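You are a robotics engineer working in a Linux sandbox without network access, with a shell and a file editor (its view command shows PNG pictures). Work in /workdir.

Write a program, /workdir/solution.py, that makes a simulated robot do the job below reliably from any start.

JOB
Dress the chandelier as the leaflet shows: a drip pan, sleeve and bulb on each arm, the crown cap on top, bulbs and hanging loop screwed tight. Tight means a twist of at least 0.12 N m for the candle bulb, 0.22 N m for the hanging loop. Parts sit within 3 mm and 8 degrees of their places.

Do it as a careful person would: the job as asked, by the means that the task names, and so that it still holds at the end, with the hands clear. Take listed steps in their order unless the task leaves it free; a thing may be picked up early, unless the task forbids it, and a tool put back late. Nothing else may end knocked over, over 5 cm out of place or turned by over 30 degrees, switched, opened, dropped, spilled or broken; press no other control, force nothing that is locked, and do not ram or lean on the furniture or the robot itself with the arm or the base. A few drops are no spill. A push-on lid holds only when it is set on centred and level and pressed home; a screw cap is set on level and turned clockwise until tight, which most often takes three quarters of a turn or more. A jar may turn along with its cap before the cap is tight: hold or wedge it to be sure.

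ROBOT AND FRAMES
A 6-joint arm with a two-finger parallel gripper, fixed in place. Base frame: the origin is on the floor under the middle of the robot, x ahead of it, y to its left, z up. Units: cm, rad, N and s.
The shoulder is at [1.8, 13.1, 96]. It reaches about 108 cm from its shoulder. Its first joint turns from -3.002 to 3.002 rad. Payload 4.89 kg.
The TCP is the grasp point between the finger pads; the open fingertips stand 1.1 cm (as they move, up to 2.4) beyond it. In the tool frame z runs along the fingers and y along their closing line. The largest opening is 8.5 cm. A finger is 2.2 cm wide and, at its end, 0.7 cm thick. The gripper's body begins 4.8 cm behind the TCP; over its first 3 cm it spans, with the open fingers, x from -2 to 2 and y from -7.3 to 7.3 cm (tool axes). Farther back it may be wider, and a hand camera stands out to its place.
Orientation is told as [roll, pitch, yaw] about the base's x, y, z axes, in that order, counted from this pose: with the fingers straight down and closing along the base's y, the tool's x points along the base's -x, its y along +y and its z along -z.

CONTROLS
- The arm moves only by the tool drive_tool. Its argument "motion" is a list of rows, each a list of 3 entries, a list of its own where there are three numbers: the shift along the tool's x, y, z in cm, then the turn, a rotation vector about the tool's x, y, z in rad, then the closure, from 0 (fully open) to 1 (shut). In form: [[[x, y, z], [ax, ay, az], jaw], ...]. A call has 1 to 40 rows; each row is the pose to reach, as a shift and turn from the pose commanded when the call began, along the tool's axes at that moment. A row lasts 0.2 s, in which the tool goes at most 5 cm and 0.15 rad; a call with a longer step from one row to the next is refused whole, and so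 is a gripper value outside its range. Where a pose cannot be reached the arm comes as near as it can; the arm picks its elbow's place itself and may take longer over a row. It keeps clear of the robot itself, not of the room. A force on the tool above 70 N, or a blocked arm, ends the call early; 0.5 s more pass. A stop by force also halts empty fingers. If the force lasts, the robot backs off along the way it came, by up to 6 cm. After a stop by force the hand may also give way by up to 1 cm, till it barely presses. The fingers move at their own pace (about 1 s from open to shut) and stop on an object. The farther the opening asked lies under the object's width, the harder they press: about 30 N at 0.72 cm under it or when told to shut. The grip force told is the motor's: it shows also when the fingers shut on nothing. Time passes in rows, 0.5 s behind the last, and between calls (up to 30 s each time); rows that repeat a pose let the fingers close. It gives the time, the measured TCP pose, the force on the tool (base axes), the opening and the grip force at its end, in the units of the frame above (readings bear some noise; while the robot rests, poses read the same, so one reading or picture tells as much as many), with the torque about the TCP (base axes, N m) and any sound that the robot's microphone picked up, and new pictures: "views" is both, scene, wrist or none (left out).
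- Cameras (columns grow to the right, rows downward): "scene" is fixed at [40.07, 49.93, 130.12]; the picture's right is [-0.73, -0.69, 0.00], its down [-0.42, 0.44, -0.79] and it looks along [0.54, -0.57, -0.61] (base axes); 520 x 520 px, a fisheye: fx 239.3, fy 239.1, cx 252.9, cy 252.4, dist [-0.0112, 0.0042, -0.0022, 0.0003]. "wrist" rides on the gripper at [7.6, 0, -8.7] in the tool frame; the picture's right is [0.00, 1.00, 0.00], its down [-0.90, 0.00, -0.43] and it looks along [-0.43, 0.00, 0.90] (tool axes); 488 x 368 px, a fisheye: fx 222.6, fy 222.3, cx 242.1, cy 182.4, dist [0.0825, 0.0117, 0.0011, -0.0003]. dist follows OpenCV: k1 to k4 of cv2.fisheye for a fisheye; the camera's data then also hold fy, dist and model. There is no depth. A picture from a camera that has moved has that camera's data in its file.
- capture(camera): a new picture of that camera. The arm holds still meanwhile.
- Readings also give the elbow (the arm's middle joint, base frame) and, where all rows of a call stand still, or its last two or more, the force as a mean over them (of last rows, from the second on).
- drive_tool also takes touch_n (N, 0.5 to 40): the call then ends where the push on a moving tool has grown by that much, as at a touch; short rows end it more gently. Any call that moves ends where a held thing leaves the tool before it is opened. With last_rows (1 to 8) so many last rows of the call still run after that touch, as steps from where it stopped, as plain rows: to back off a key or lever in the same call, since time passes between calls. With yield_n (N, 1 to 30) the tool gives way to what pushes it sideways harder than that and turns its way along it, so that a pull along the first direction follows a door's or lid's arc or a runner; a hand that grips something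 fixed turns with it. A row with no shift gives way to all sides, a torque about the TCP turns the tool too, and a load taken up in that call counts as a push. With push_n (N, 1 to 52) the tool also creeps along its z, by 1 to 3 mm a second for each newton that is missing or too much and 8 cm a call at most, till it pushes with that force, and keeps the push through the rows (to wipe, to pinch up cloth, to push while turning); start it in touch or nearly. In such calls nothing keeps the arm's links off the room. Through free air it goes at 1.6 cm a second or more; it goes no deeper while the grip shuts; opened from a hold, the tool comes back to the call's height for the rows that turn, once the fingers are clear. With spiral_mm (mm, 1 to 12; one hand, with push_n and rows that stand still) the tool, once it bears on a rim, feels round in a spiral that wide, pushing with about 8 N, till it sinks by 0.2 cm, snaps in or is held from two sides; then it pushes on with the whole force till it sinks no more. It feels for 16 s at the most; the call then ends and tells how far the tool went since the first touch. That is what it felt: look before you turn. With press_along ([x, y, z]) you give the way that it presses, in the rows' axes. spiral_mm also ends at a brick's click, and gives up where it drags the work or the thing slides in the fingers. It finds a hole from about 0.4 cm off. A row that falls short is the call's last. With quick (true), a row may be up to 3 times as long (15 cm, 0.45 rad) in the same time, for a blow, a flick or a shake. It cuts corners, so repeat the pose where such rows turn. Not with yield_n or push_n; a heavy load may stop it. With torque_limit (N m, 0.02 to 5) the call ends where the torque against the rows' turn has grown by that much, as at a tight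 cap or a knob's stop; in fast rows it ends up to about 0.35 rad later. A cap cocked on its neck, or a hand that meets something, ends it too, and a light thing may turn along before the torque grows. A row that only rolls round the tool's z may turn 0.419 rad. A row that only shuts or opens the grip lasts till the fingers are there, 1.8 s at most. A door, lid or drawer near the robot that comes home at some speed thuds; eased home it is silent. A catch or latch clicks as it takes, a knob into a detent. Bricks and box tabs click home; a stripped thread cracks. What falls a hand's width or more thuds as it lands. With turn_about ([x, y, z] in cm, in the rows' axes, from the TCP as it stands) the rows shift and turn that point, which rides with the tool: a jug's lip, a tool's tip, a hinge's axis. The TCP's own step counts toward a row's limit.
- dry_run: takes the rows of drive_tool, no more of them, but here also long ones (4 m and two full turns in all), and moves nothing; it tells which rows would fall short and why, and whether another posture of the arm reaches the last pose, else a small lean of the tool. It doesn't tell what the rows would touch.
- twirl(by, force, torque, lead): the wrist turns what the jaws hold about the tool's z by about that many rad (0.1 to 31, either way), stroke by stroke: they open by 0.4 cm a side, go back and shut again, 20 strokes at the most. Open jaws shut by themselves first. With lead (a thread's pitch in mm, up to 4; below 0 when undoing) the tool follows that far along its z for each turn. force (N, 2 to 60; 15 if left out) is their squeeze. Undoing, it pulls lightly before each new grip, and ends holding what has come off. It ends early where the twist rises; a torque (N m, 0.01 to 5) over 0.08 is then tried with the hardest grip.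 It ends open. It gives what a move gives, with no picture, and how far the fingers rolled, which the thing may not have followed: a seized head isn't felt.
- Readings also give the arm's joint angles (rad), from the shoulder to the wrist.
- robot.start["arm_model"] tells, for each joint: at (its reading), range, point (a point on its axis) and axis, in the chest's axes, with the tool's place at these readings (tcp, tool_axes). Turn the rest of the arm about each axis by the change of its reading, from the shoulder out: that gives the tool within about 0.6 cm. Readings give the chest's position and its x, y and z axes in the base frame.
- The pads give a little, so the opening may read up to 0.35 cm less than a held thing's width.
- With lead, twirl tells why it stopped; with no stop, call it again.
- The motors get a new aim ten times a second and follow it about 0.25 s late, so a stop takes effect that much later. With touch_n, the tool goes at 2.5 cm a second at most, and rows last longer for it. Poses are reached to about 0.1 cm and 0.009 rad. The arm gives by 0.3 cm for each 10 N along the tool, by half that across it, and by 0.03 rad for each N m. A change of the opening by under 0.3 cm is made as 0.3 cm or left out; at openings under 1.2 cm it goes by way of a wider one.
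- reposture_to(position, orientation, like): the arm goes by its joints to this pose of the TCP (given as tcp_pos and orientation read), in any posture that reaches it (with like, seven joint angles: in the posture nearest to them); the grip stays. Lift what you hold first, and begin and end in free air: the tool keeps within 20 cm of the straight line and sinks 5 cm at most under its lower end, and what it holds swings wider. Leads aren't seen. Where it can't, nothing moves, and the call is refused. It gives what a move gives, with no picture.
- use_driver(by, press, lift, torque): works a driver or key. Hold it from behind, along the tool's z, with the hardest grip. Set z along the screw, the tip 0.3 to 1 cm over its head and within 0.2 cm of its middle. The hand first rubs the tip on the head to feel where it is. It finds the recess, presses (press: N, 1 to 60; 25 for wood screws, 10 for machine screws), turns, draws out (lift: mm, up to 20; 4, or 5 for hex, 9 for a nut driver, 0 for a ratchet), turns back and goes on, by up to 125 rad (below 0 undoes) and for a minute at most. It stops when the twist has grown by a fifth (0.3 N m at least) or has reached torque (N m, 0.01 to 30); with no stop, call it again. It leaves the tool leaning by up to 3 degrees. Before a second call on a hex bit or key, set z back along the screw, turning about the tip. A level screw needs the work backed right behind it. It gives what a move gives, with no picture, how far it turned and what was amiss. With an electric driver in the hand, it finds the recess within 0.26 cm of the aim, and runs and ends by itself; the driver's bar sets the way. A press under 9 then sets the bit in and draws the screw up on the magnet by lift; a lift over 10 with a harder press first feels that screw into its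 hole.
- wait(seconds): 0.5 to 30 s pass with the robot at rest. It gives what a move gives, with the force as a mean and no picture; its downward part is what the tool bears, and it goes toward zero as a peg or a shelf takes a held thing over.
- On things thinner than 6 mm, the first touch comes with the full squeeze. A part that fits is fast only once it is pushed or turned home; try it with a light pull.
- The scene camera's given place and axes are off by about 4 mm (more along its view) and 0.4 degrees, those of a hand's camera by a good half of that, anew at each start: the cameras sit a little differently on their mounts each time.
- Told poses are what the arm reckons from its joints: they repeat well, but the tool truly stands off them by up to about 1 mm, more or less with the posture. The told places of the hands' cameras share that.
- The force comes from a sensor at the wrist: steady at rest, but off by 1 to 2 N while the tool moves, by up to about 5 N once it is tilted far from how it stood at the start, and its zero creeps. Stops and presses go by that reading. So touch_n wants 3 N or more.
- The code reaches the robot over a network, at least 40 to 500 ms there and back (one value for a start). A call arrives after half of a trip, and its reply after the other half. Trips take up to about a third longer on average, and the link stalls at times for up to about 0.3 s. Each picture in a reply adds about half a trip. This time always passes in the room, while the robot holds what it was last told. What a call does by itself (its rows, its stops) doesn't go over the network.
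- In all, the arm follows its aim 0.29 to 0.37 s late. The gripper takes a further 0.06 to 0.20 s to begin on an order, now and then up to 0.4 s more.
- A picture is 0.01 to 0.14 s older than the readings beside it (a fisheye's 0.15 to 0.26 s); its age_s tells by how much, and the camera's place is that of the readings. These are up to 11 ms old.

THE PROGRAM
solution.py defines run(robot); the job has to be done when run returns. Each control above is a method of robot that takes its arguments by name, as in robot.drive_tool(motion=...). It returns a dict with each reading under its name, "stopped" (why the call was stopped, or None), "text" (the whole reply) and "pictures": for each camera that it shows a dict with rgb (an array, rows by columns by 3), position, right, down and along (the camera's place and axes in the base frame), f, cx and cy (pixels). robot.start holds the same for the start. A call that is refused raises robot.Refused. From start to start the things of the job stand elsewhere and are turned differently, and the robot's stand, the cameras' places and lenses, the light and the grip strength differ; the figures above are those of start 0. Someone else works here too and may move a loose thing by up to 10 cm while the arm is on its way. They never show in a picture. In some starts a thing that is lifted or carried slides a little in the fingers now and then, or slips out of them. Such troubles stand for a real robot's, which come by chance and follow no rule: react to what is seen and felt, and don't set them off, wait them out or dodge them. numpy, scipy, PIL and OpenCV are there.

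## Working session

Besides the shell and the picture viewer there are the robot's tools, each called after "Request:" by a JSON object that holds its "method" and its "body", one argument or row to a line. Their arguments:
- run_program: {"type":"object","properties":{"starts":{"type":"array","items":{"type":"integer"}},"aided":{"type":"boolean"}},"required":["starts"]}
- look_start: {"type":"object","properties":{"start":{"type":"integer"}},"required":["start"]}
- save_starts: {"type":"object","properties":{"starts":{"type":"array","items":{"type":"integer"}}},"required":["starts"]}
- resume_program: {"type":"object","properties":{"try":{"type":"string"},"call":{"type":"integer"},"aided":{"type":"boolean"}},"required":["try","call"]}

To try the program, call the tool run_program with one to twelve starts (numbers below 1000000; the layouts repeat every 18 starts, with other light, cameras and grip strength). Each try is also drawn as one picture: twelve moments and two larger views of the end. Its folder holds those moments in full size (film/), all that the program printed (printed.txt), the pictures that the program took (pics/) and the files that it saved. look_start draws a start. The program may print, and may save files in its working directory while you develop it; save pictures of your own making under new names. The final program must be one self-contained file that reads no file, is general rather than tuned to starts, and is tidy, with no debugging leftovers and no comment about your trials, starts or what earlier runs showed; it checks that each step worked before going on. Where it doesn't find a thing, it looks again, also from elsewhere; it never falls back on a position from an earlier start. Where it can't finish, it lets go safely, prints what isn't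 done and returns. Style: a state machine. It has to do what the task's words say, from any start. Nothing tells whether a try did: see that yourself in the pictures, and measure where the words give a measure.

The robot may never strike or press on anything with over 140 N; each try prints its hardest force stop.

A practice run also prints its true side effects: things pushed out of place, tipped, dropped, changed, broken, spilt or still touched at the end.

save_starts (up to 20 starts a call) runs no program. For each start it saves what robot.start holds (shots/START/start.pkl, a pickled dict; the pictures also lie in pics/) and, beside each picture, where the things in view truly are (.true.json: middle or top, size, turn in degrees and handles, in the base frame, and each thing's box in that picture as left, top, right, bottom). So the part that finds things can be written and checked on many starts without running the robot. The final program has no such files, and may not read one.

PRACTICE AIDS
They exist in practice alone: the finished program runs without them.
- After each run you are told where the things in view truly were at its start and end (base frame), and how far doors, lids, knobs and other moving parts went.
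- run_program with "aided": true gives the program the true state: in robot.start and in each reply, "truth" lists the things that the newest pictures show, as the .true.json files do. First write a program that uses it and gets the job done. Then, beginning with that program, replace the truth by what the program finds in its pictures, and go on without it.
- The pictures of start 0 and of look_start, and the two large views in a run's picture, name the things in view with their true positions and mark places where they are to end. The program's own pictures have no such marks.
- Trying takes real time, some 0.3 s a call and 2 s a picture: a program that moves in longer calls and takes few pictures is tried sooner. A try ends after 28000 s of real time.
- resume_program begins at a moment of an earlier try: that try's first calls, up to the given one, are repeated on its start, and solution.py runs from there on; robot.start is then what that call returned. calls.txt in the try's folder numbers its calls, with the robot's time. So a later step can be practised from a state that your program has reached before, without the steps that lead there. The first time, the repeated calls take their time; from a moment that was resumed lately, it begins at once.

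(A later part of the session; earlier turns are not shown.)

```bash
cd /workdir/dev; cp solution_055.py ../solution.py; md5sum ../solution.py; grep -n "pick aside\|MISHAP\|near .*loop\|studied" ../runs/055_start15/log.txt | head -44 | cut -c1-210; echo; n=$(grep -n "missed the hanging" ../runs/055_start15/log.txt | head -1 | cut -d: -f1); sed -n "$((n-14)),$((n+6))p" ../runs/055_start15/log.txt | cut -c1-230; echo; for r in 055_start33 053_start15 043_start15; do echo $r; grep -A16 "approach.*loop" ../runs/$r/log.txt | head -18 | cut -c1-200; done
```

```text
6a1e9af4f387ab8e453b9d48b3246f37  ../solution.py
24:   pick aside=True cost 4.1 h 0.3 w 1.3 pitch 112 open 2.0 at [ 67.36 -50.28  75.73]
51:   pick aside=True cost 7.8 h 3.9 w 4.15 pitch -14 open 5.2 at [ 48.13 -56.29  74.99]
57:   near pic19 hanging loop match 0.83 seen 0.78 at [ 48.17 -56.37  75.  ] moved [ 0.02 -0.04 -0.  ] [-0.  -0.   0.5] T[48.2, -56.4, 75.0] -111.0 103 d=[ 0.03 -0.03 -0.  ]
60:   near pic20 hanging loop match 0.77 seen 0.75 at [ 48.1  -56.36  75.  ] moved [-0.08 -0.01 -0.  ] [-0.  -0.  -0.4] T[48.2, -56.4, 75.0] -111.0 103 d=[ 0.1  -0.04  0.  ]
64:!! MISHAP grip Mishap('the fingers missed the hanging loop')
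67:!! MISHAP recover Mishap('stopped in row 4: the held thing left the tool; the commanded pose is now the measured one')
92:   pick aside=True cost 6.9 h 0.3 w 2.8 pitch 135 open 3.5 at [ 48.26 -56.43  74.99]
98:   near pic32 hanging loop match 0.70 seen 0.74 at [ 48.45 -56.21  75.  ] moved [0.08 0.1  0.  ] [ 0.   0.  -3.3] T[48.3, -56.5, 75.0] -118.0 100 d=[-0.15 -0.29 -0.  ]
103:   near pic33 hanging loop match 0.66 seen 0.85 at [ 48.73 -56.04  75.  ] moved [ 0.07 -0.12 -0.  ] [ 0.   0.  -6.8] T[48.3, -56.5, 75.0] -118.0 100 d=[-0.43 -0.46  0.  ]
107:!! MISHAP grip Mishap('the fingers missed the hanging loop')
130:   pick aside=True cost 6.3 h 3.9 w 4.15 pitch 13 open 5.2 at [ 47.92 -55.81  74.99]
135:   near pic45 hanging loop match 0.84 seen 0.83 at [ 48.12 -55.8   75.  ] moved [ 0.2   0.09 -0.  ] [0.  0.  1.3] T[47.9, -55.9, 75.0] -117.0 103 d=[-0.22 -0.1  -0.  ]
138:   near pic46 hanging loop match 0.72 seen 0.91 at [ 48.07 -55.79  75.  ] moved [-0.04  0.   -0.  ] [ 0.   0.  -0.2] T[47.9, -55.9, 75.0] -117.0 103 d=[-0.17 -0.11  0.  ]
141:!! MISHAP grip Mishap('the fingers missed the hanging loop')
167:   pick aside=True cost 9.3 h 3.9 w 4.15 pitch 16 open 6.0 at [ 47.96 -56.08  74.99]
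172:   near pic58 hanging loop match 0.58 seen 0.85 at [ 48.3  -56.21  75.  ] moved [0.42 0.08 0.  ] [ 0.  -0.   4.4] T[48.0, -56.2, 75.0] -113.0 98 d=[-0.3   0.01  0.  ]
185:   studied [ 48.09 -56.08  75.13] 97.0 T[48.0, -56.2, 75.0] -113.0 98 d=[-0.06 -0.14 -0.13]
189:   pick aside=True cost 9.6 h 0.3 w 2.8 pitch 135 open 4.6 at [ 48.06 -56.06  75.13]
195:   near pic64 hanging loop match 0.84 seen 0.74 at [ 47.94 -56.11  75.13] moved [-0.15 -0.04 -0.  ] [ 0. -0. -0.] T[48.0, -56.2, 75.0] -113.0 98 d=[ 0.06 -0.09 -0.13]
200:   near pic65 hanging loop match 0.78 seen 0.91 at [ 47.95 -56.18  75.13] moved [ 0.01 -0.06  0.  ] [-0.  -0.   0.1] T[48.0, -56.2, 75.0] -113.0 98 d=[ 0.05 -0.02 -0.13]
207:!! MISHAP carry Mishap('stopped in row 20: the held thing left the tool; the commanded pose is now the measured one')
228:   pick aside=True cost 5.4 h 0.3 w 2.8 pitch 148 open 3.9 at [ 80.16 -74.98  74.99]
232:   near pic77 hanging loop match 0.85 seen 1.00 at [ 80.36 -74.85  75.  ] moved [0.18 0.01 0.  ] [0.  0.  2.2] T[80.3, -75.0, 75.0] -114.0 103 d=[-0.06 -0.15 -0.  ]
235:   near pic78 hanging loop match 0.69 seen 0.87 at [ 80.29 -74.91  75.  ] moved [-0.03  0.03 -0.  ] [-0.  -0.  -1.8] T[80.3, -75.0, 75.0] -114.0 103 d=[ 0.01 -0.09  0.  ]
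239:!! MISHAP grip Mishap('the fingers missed the hanging loop')
262:   pick aside=True cost 1.2 h 6.9 w 2.5 pitch 0 open 4.3 at [60.57 -8.93 77.55]
308:   pick aside=True cost 3.5 h 0.3 w 2.8 pitch 110 open 4.6 at [ 74.65 -66.27  74.99]
313:   near pic104 hanging loop match 0.84 seen 1.00 at [ 74.81 -66.21  75.  ] moved [ 0.16  0.   -0.  ] [-0.   0.   0.8] T[74.8, -66.4, 75.0] -118.0 103 d=[-0.01 -0.19 -0.  ]
316:   near pic105 hanging loop match 0.77 seen 1.00 at [ 74.79 -66.19  75.  ] moved [-0.01  0.03  0.  ] [-0. -0.  0.] T[74.8, -66.4, 75.0] -118.0 103 d=[ 0.01 -0.21 -0.  ]
330:   near pic106 hanging loop match 0.81 seen 0.73 at [ 68.01 -13.91  74.96] moved [-0.36 -0.24 -0.  ] [0.  0.  8.6] T[68.0, -14.0, 75.0] -151.0 103 d=[-0.01 -0.09  0.04]
333:   pick aside=False cost 1.8 h 1.3 w 5.55 pitch -20 open 7.3 at [39.1   2.51 74.96]
360:   pick aside=False cost 1.6 h 1.3 w 5.55 pitch -10 open 7.3 at [40.26 -9.16 74.96]
388:   pick aside=False cost 0.6 h 1.3 w 5.55 pitch 0 open 7.3 at [52.02 -4.8  74.96]
416:   pick aside=False cost 2.3 h 1.3 w 5.55 pitch -36 open 7.3 at [ 50.45 -59.29  74.96]
444:   pick aside=False cost 0.2 h 6.0 w 2.5 pitch 10 open 4.3 at [65.09 -7.82 77.63]
471:   pick aside=False cost 0.2 h 6.0 w 2.5 pitch 10 open 4.3 at [ 42.02 -21.58  77.55]
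498:   pick aside=False cost 0.2 h 6.0 w 2.5 pitch 10 open 4.3 at [ 49.87 -32.38  77.55]
526:   pick aside=False cost 0.2 h 6.0 w 2.5 pitch 10 open 4.3 at [ 60.97 -30.    78.83]
557:   pick aside=False cost 0.4 h 5.15 w 3.45 pitch 50 open 5.2 at [ 58.96 -16.8   75.73]
585:   pick aside=False cost 3.2 h 5.15 w 3.45 pitch 71 open 5.2 at [ 73.91 -50.11  75.73]
611:!! MISHAP insert Mishap('the candle bulb does not go on from this grip')
624:   pick aside=False cost 0.4 h 5.15 w 3.45 pitch 50 open 5.2 at [58.85 -0.95 75.75]
649:   pick aside=True cost 1.2 h 5.15 w 3.45 pitch 120 open 5.2 at [ 40.96 -57.56  75.73]
673:   pick aside=False cost 0.4 h 5.15 w 3.45 pitch 50 open 5.2 at [58.5  -1.42 75.75]

== approach call 51 clock 195.7 hanging loop fitted 0 
   pick aside=True cost 7.8 h 3.9 w 4.15 pitch -14 open 5.2 at [ 48.13 -56.29  74.99]
   #52 n11 [ 52.57 -11.75  90.85] e [-0.07 -0.04  0.06] [0 0 0] F [-0.1 -1.  -0.1] T [ 0.09 -0.02  0.02] w 2.9 0.1 
   #53 n39 [ 46.9  -38.54  96.35] e [-0.06 -0.09 -0.08] [ 6 -3  1] F [-0.9 -0.4 -0.6] T [ 0.03 -0.13  0.02] w 2.9 0.0 
   #54 n16 [ 40.   -47.79  99.23] e [-0.07 -0.09 -0.17] [ 5 -1  3] F [ 0.  -0.9 -0.1] T [0.12 0.02 0.  ] w 2.9 0.0 
   #55 n18 [ 44.7  -54.23  85.2 ] e [-0.02 -0.02 -0.2 ] [ 5 -1  4] F [-0.2 -0.7 -0.8] T [ 0.08 -0.05  0.  ] w 2.9 0.0 
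   #56 n3 [ 44.69 -54.23  85.2 ] e [-0.03 -0.02 -0.2 ] [ 5 -1  4] F [-0.4 -0.7 -0.8] T [ 0.08 -0.08  0.01] w 5.25 0.1 
   near pic19 hanging loop match 0.83 seen 0.78 at [ 48.17 -56.37  75.  ] moved [ 0.02 -0.04 -0.  ] [-0.  -0.   0.5] T[48.2, -56.4, 75.0] -111.0 103 d=[ 0.03 -0.03 -0.  ]
   #58 n26 touch_ [ 46.59 -55.56  76.74] e [0.02 0.   0.06] [-5 -3 -6] F [-0.2 -0.7 -0.2] T [ 0.09 -0.03  0.  ] w 5.25 0.0 
== grip call 58 clock 253.7 hanging loop fitted 0 
   near pic20 hanging loop match 0.77 seen 0.75 at [ 48.1  -56.36  75.  ] moved [-0.08 -0.01 -0.  ] [-0.  -0.  -0.4] T[48.2, -56.4, 75.0] -111.0 103 d=[ 0.1  -0.04  0.  ]
   #60 n3 touch_ [ 46.51 -55.57  76.67] e [ 0.01 -0.03 -0.01] [ 5 -1  1] F [ 0.1 -0.6 -0.2] T [0.08 0.   0.01] w 5.25 0.0 
   #61 n3 [ 46.55 -55.54  76.68] e [ 0.05 -0.   -0.  ] [ 1  4 -2] F [-0.3 -1.3  0.4] T [ 0.21 -0.08  0.02] w 3.8 1.3 row 3: the held thing left the tool; the commanded
   #62 n3 [ 46.56 -55.58  76.88] e [ 0.01 -0.04  0.2 ] [-2 -2  1] F [-1.9 -0.6  4.3] T [ 0.13 -0.18  0.01] w 3.4 0.3 
!! MISHAP grip Mishap('the fingers missed the hanging loop')
== recover call 62 clock 258.6 hanging loop fitted 0 
   #63 n20 touch_ [ 46.31 -55.32  78.  ] e [ 1.57 -1.05 -7.4 ] [-1 -2  1] F [ 0.1 -0.7 -0.1] T [0.09 0.01 0.  ] w 3.37 0.0 row 4: the held thing left the tool; the commanded
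!! MISHAP recover Mishap('stopped in row 4: the held thing left the tool; the commanded pose is now the measured one')
== recover call 63 clock 259.9 hanging loop fitted 0 
   #64 n18 touch_ [ 44.7  -54.2   85.71] e [ 0.01 -0.01 -0.04] [0 0 0] F [ 0.1 -0.9 -0.7] T [ 0.1   0.   -0.01] w 3.37 0.1 
== survey call 64 clock 264.3 hanging loop fitted 0 

055_start33
== approach call 46 clock 159.0 hanging loop fitted 0 
   pick aside=True cost 7.7 h 0.3 w 2.8 pitch 145 open 4.6 at [ 48.13 -56.29  74.99]
   #47 n18 [ 66.25 -14.29 104.88] e [0.07 0.1  0.01] [0 0 0] F [ 0.1 -0.1 -0.2] T [ 0.05  0.04 -0.01] w 2.97 0.0 
   #48 n39 [ 62.82 -49.98 105.83] e [0.17 0.06 0.09] [4 1 3] F [ 0.2  0.1 -0.3] T [0.06 0.08 0.02] w 2.97 0.1 
   #49 n21 [ 52.99 -66.05 105.81] e [0.24 0.06 0.09] [2 4 5] F [ 0.5  0.  -0.3] T [0.07 0.11 0.02] w 2.97 0.1 
   #50 n17 [ 52.66 -60.87  82.09] e [ 0.22 -0.02  0.08] [-2  2  3] F [ 0.3 -0.6  0.6] T [ 0.06 -0.03 -0.07] w 2.97 0.1 
   #51 n3 [ 52.66 -60.87  82.09] e [ 0.22 -0.02  0.08] [-2  2  3] F [ 0.2 -0.8  0.6] T [ 0.08 -0.03 -0.08] w 4.65 0.0 
   near pic18 hanging loop match 0.77 seen 0.83 at [ 48.03 -56.27  75.  ] moved [-0.11  0.09  0.  ] [-0.   0.   1.1] T[48.2, -56.4, 75.0] -111.0 103 d=[ 0.17 -0.13 -0.  ]
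   #53 n39 touch_ [ 52.67 -58.99  78.19] e [-0.06 -0.01  0.08] [3 1 6] F [ 0.5 -1.1  0.3] T [ 0.14  0.03 -0.11] w 4.65 0.0 
   #54 n30 touch_ [ 51.8  -57.87  77.17] e [-0.03 -0.   -0.01] [ 2 -1  1] F [ 0.1 -0.8  0.6] T [ 0.08 -0.06 -0.12] w 4.65 0.1 
   cpu 5
== grip call 54 clock 234.6 hanging loop fitted 0 
   near pic19 hanging loop match 0.76 seen 0.86 at [ 48.04 -56.28  75.  ] moved [ 0.02  0.01 -0.  ] [0.  0.  0.4] T[48.2, -56.4, 75.0] -111.0 103 d=[ 0.16 -0.12 -0.  ]
   #56 n3 [ 51.8  -57.87  77.19] e [-0.03 -0.    0.01] [ 2 -1  1] F [ 0.5 -0.8  0.7] T [ 0.1  -0.04 -0.13] w 2.55 17.8 
   #57 n21 touch_ [ 53.36 -61.19  78.41] e [-0.78  2.17 -4.4 ] [   8   86 -111] F [0.6 0.  1.6] T [ 0.07  0.   -0.08] w 2.41 0.1 row 10: the held thing left the tool; the commande
   #58 n3 [ 53.37 -61.2   78.41] e [ 0.01 -0.01  0.  ] [0 2 4] F [ 0.1 -0.2  0.6] T [ 0.04 -0.03 -0.07] w 4.56 0.1 
   #59 n12 touch_ [ 53.39 -61.21  83.42] e [ 0.03 -0.02  0.01] [0 2 4] F [ 0.5 -0.3  0.3] T [ 0.06  0.04 -0.04] w 4.59 0.1 
--
053_start15
== approach call 51 clock 191.6 hanging loop fitted 0 
   pick aside=True cost 8.0 h 0.3 w 2.8 pitch 143 open 4.6 at [ 48.12 -56.29  74.99]
   #52 n28 [ 52.83 -11.7  105.64] e [ 0.09 -0.07  0.01] [0 0 0] F [-0.2 -0.5  0.1] T [ 0.04 -0.03  0.01] w 2.9 0.1 
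   #53 n39 [ 64.14 -30.03 107.39] e [ 0.18 -0.03 -0.11] [4 1 4] F [-0.4 -0.2  0.2] T [ 0.01 -0.05 -0.01] w 2.9 0.1 
   #54 n39 [ 66.92 -50.37 101.69] e [ 0.21 -0.01 -0.23] [4 7 6] F [ 0.9 -0.2 -0.8] T [ 0.02  0.15 -0.01] w 2.9 0.1 
   #55 n39 [ 59.87 -66.54  90.42] e [ 0.25  0.01 -0.24] [0 2 3] F [-0.1 -0.6 -0.9] T [0.14 0.01 0.  ] w 2.9 0.0 
   #56 n4 [ 58.94 -67.51  89.45] e [ 0.22 -0.06 -0.2 ] [1 3 2] F [ 0.3  0.2 -0.8] T [0.02 0.06 0.02] w 2.9 0.1 
   #57 n11 [ 53.76 -60.87  81.23] e [ 0.13 -0.03 -0.18] [0 6 1] F [ 0.9 -0.7 -0.9] T [0.16 0.16 0.03] w 2.9 0.1 
   #58 n3 [ 53.76 -60.87  81.23] e [ 0.13 -0.03 -0.18] [0 6 1] F [ 0.9 -0.5 -0.8] T [0.13 0.14 0.03] w 4.65 0.1 
   near pic19 hanging loop match 0.77 seen 0.86 at [ 48.17 -56.24  75.  ] moved [-0.01  0.    0.  ] [-0.   0.  -1.2] T[48.2, -56.4, 75.0] -111.0 103 d=[ 0.03 -0.16 -0.  ]
   #60 n17 touch_ [ 51.77 -58.03  77.32] e [0.03 0.02 0.05] [-1 -2 -2] F [ 1.2 -0.2 -0.8] T [0.12 0.16 0.06] w 4.65 0.0 
== grip call 60 clock 264.6 hanging loop fitted 0 
   near pic20 hanging loop match 0.76 seen 0.84 at [ 48.13 -56.19  75.  ] moved [-0.07 -0.    0.  ] [-0.  -0.  -1.1] T[48.2, -56.4, 75.0] -111.0 103 d=[ 0.07 -0.21 -0.  ]
   #62 n4 touch_ [ 51.64 -58.1   77.3 ] e [-0.02 -0.03  0.03] [ 1 -1  4] F [ 0.8 -0.2 -1.3] T [0.14 0.14 0.05] w 4.65 0.2 
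   #63 n3 [ 51.65 -58.1   77.32] e [-0.01 -0.03  0.05] [ 1 -1  4] F [ 1.3 -0.1 -1.3] T [0.15 0.19 0.07] w 2.61 17.1 
   #64 n25 touch_ [ 52.24 -65.07  83.83] e [ 0.05 -0.01 -0.03] [1 3 3] F [ 0.7  0.2 -2.2] T [0.02 0.15 0.04] w 2.51 15.9 
== carry call 64 clock 274.8 hanging loop fitted 0 
043_start15
== approach call 51 clock 187.5 hanging loop fitted 0 
   pick aside=True cost 7.5 h 0.3 w 2.8 pitch 143 open 4.6 at [ 48.12 -56.3   74.99]
   #52 n3 [ 52.55 -11.89  83.3 ] e [ 0.05  0.03 -0.03] [ 2 -1 -4] F [-0.2 -0.8  0.4] T [ 0.11 -0.03  0.01] w 4.65 0.1 
   #53 n37 [ 52.57 -11.81 115.31] e [0.02 0.08 0.01] [0 0 0] F [-0.7 -1.1  0.2] T [ 0.13 -0.08  0.05] w 4.65 0.1 
   #54 n39 [ 60.99 -31.13 114.85] e [0.08 0.1  0.05] [0 1 3] F [-0.1 -0.7 -0.9] T [ 0.05 -0.01 -0.01] w 4.65 0.1 
   #55 n39 [ 61.08 -51.78 106.23] e [0.15 0.07 0.08] [-5  5  6] F [ 1.1  0.1 -0.3] T [-0.02  0.16  0.  ] w 4.65 0.1 
   #56 n39 [ 51.36 -67.3   91.7 ] e [0.19 0.02 0.16] [-6  1  4] F [ 0.4 -0.1 -0.3] T [0.03 0.06 0.02] w 4.65 0.0 
   #57 n5 [ 49.81 -68.33  89.96] e [0.12 0.04 0.11] [-4 -1  4] F [ 1.1 -0.5 -1.1] T [0.11 0.18 0.  ] w 4.65 0.1 
   #58 n8 [ 52.58 -61.2   82.06] e [0.13 0.03 0.16] [-5 -2  2] F [ 0.8 -0.8 -1.5] T [ 0.17  0.18 -0.01] w 4.65 0.1 
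   near pic19 hanging loop match 0.80 seen 0.84 at [ 48.17 -56.3   75.  ] moved [ 0.01 -0.02 -0.  ] [-0.   0.  -0.7] T[48.2, -56.4, 75.0] -111.0 103 d=[ 0.03 -0.1  -0.  ]
   #60 n19 touch_ [ 51.77 -58.05  77.32] e [-0.02 -0.04  0.01] [ 4  0 -1] F [ 1.7 -0.9 -1.6] T [0.22 0.28 0.05] w 4.65 0.1 
== grip call 60 clock 262.4 hanging loop fitted 0 
   near pic20 hanging loop match 0.73 seen 0.84 at [ 48.15 -56.5   75.  ] moved [ 0.05 -0.01 -0.  ] [0.  0.  3.9] T[48.2, -56.4, 75.0] -111.0 103 d=[0.05 0.1  0.  ]
   #62 n10 touch_ [ 51.87 -57.88  77.29] e [-0.01  0.08 -0.02] [-2 -1  2] F [ 1.6  0.  -1.4] T [0.11 0.26 0.11] w 4.65 0.1 
   #63 n3 [ 51.88 -57.89  77.33] e [0.   0.07 0.02] [-2 -1  2] F [ 1.2 -0.3 -1.1] T [0.11 0.21 0.09] w 2.51 16.5 
   #64 n20 touch_ [ 55.01 -62.87  82.65] e [ 0.02  0.03 -0.05] [1 2 1] F [ 0.7 -0.5 -2.1] T [0.11 0.16 0.  ] w 2.48 15.7 
== carry call 64 clock 272.9 hanging loop fitted 0 
--
```

```bash
cd /workdir/dev; n=$(grep -n "no way with" ../runs/055_start14/log.txt | head -1 | cut -d: -f1); sed -n "$((n-14)),$((n+16))p" ../runs/055_start14/log.txt | cut -c1-220; grep -c LEANT ../runs/05[2-5]*/log.txt | grep -v ":0"
```

```text
   near pic34 drip pan match 0.93 seen 1.00 at [ 68.3  -57.35  74.8 ] moved [-0.11 -0.03 -0.  ] [-0.  0. -0.] T[68.4, -57.4, 74.8] -167.0 0 d=[ 0.1  -0.05  0.  ]
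   #142 n17 touch_ [ 68.35 -57.31  76.36] e [ 0.07 -0.06 -0.03] [-1 -2 -3] F [0.6 1.3 0.5] T [-0.19  0.09  0.01] w 7.49 0.0 
== grip call 142 clock 555.2 drip pan fitted 2 
   near pic35 drip pan match 0.79 seen 1.00 at [ 68.31 -57.37  74.8 ] moved [ 0.01 -0.01 -0.  ] [-0. -0. -0.] T[68.4, -57.4, 74.8] -167.0 0 d=[ 0.09 -0.03  0.  ]
   #144 n2 touch_ [ 68.23 -57.22  76.38] e [-0.06  0.04 -0.01] [-1 -2  6] F [1.  0.7 0.1] T [-0.1   0.15 -0.03] w 7.49 0.0 
   #145 n3 [ 68.23 -57.22  76.39] e [-0.06  0.04 -0.  ] [-1  0  6] F [1.  1.  0.5] T [-0.16  0.16 -0.02] w 5.6 16.9 
   #146 n14 touch_ [ 68.2  -57.19  82.48] e [-0.09  0.07 -0.01] [-1 -2  6] F [ 0.8  1.3 -0.7] T [-0.2   0.1   0.01] w 5.6 16.5 
== carry call 146 clock 563.0 drip pan fitted 2 
   #147 n17 [ 68.19 -57.18 104.42] e [-0.01  0.01 -0.06] [0 0 0] F [ 0.9  0.9 -1. ] T [-0.15  0.1  -0.02] w 5.6 16.7 
   #148 n29 [ 87.24  -6.03 108.84] e [ 0.1  -0.04 -0.03] [ 1  5 -3] F [ 0.7  0.3 -0.4] T [-0.04  0.09  0.  ] w 5.6 16.9 
   #149 n16 [95.23 -6.66 94.77] e [ 0.11 -0.08 -0.1 ] [ 1  5 -3] F [ 0.5  1.1 -0.6] T [-0.17  0.05 -0.01] w 5.6 17.1 
== align call 149 clock 578.4 drip pan fitted 2 
   hand pic36 drip pan match 0.86 seen 0.71 at [95.21 -6.86 93.29] moved [-0.   -0.2   0.13] [-10.2  -4.8   0.1] T[95.3, -6.9, 93.2] -158.0 0 d=[ 0.09 -0.04 -0.09]
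== carry call 150 clock 578.4 drip pan fitted 2 
!! MISHAP carry Mishap('there is no way with the drip pan')
== recover call 150 clock 578.4 drip pan fitted 2 
== carry call 150 clock 578.4 drip pan fitted 2 
   #151 n31 [85.87 18.45 82.21] e [ 0.   -0.05 -0.02] [-1 -2  7] F [ 0.3 -0.7 -0.8] T [0.1  0.05 0.02] w 5.6 16.9 
== set_down call 151 clock 586.6 drip pan fitted 2 
   #152 n14 touch_ [85.96 18.45 77.19] e [ 0.09 -0.05 -0.04] [-2 -1  7] F [ 0.6 -0.1  0.1] T [0.04 0.09 0.01] w 5.6 17.0 
   #153 n14 touch_ [85.94 18.48 76.35] e [ 0.07 -0.02  0.42] [-1 -6  3] F [0.6 0.1 0.4] T [0.01 0.07 0.03] w 5.6 16.4 row 12: the force on the tool changed by as much a
   #154 n3 [85.94 18.48 76.36] e [ 0.07 -0.02  0.03] [-1 -6  3] F [0.6 0.1 0. ] T [0.01 0.09 0.03] w 7.2 0.0 
   #155 n13 touch_ [86.02 18.4  81.9 ] e [ 0.03 -0.    0.07] [-1 -6  3] F [ 0.2 -0.2 -1. ] T [0.02 0.04 0.02] w 7.2 0.1 
   near pic37 drip pan match 0.75 seen 1.00 at [85.77 18.67 74.76] moved [-0.05  0.11  0.  ] [-0. -0. -0.] T[85.9, 18.6, 74.8] -167.0 0 d=[ 0.13 -0.07  0.04]
== choose call 156 clock 599.3 drip pan fitted 2 
== approach call 156 clock 599.3 drip pan fitted 2 
   pick aside=False cost 1.3 h 1.3 w 5.55 pitch -10 open 7.3 at [85.77 18.67 74.92]
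   #157 n22 [86.82 18.44 81.79] e [ 0.04 -0.06 -0.02] [-4  3 -4] F [ 0.1 -0.8 -0.5] T [0.11 0.03 0.  ] w 7.2 0.1 
   #158 n3 [86.82 18.44 81.78] e [ 0.04 -0.06 -0.03] [-3  5 -2] F [ 0.2 -0.9 -0.5] T [ 0.13  0.04 -0.01] w 7.2 0.1 
   near pic38 drip pan match 0.95 seen 1.00 at [85.88 18.67 74.76] moved [0.11 0.   0.  ] [-0. -0.  0.] T[85.9, 18.6, 74.8] -167.0 0 d=[ 0.02 -0.07  0.04]
   #160 n17 touch_ [85.97 18.67 76.34] e [-0.01  0.01 -0.05] [-3 -4 -3] F [-0.3 -1.  -0.7] T [ 0.12 -0.04  0.01] w 7.2 0.0 
```

```bash
cd /workdir; md5sum solution.py dev/solution_055.py dev/solution_050.py; wc -l solution.py; grep -n -i "truth\|pickle\|open(\|DEV\|inject" solution.py | head; ls runs | tail -15
```

```text
6a1e9af4f387ab8e453b9d48b3246f37  solution.py
6a1e9af4f387ab8e453b9d48b3246f37  dev/solution_055.py
aee7cab0a2d9d55299965d8babb85b65  dev/solution_050.py
1882 solution.py
053_start1
053_start10
053_start13
053_start15
053_start2
053_start3
053_start5
053_start7
054_start165
055_start12
055_start14
055_start15
055_start20
055_start33
055_start8
```

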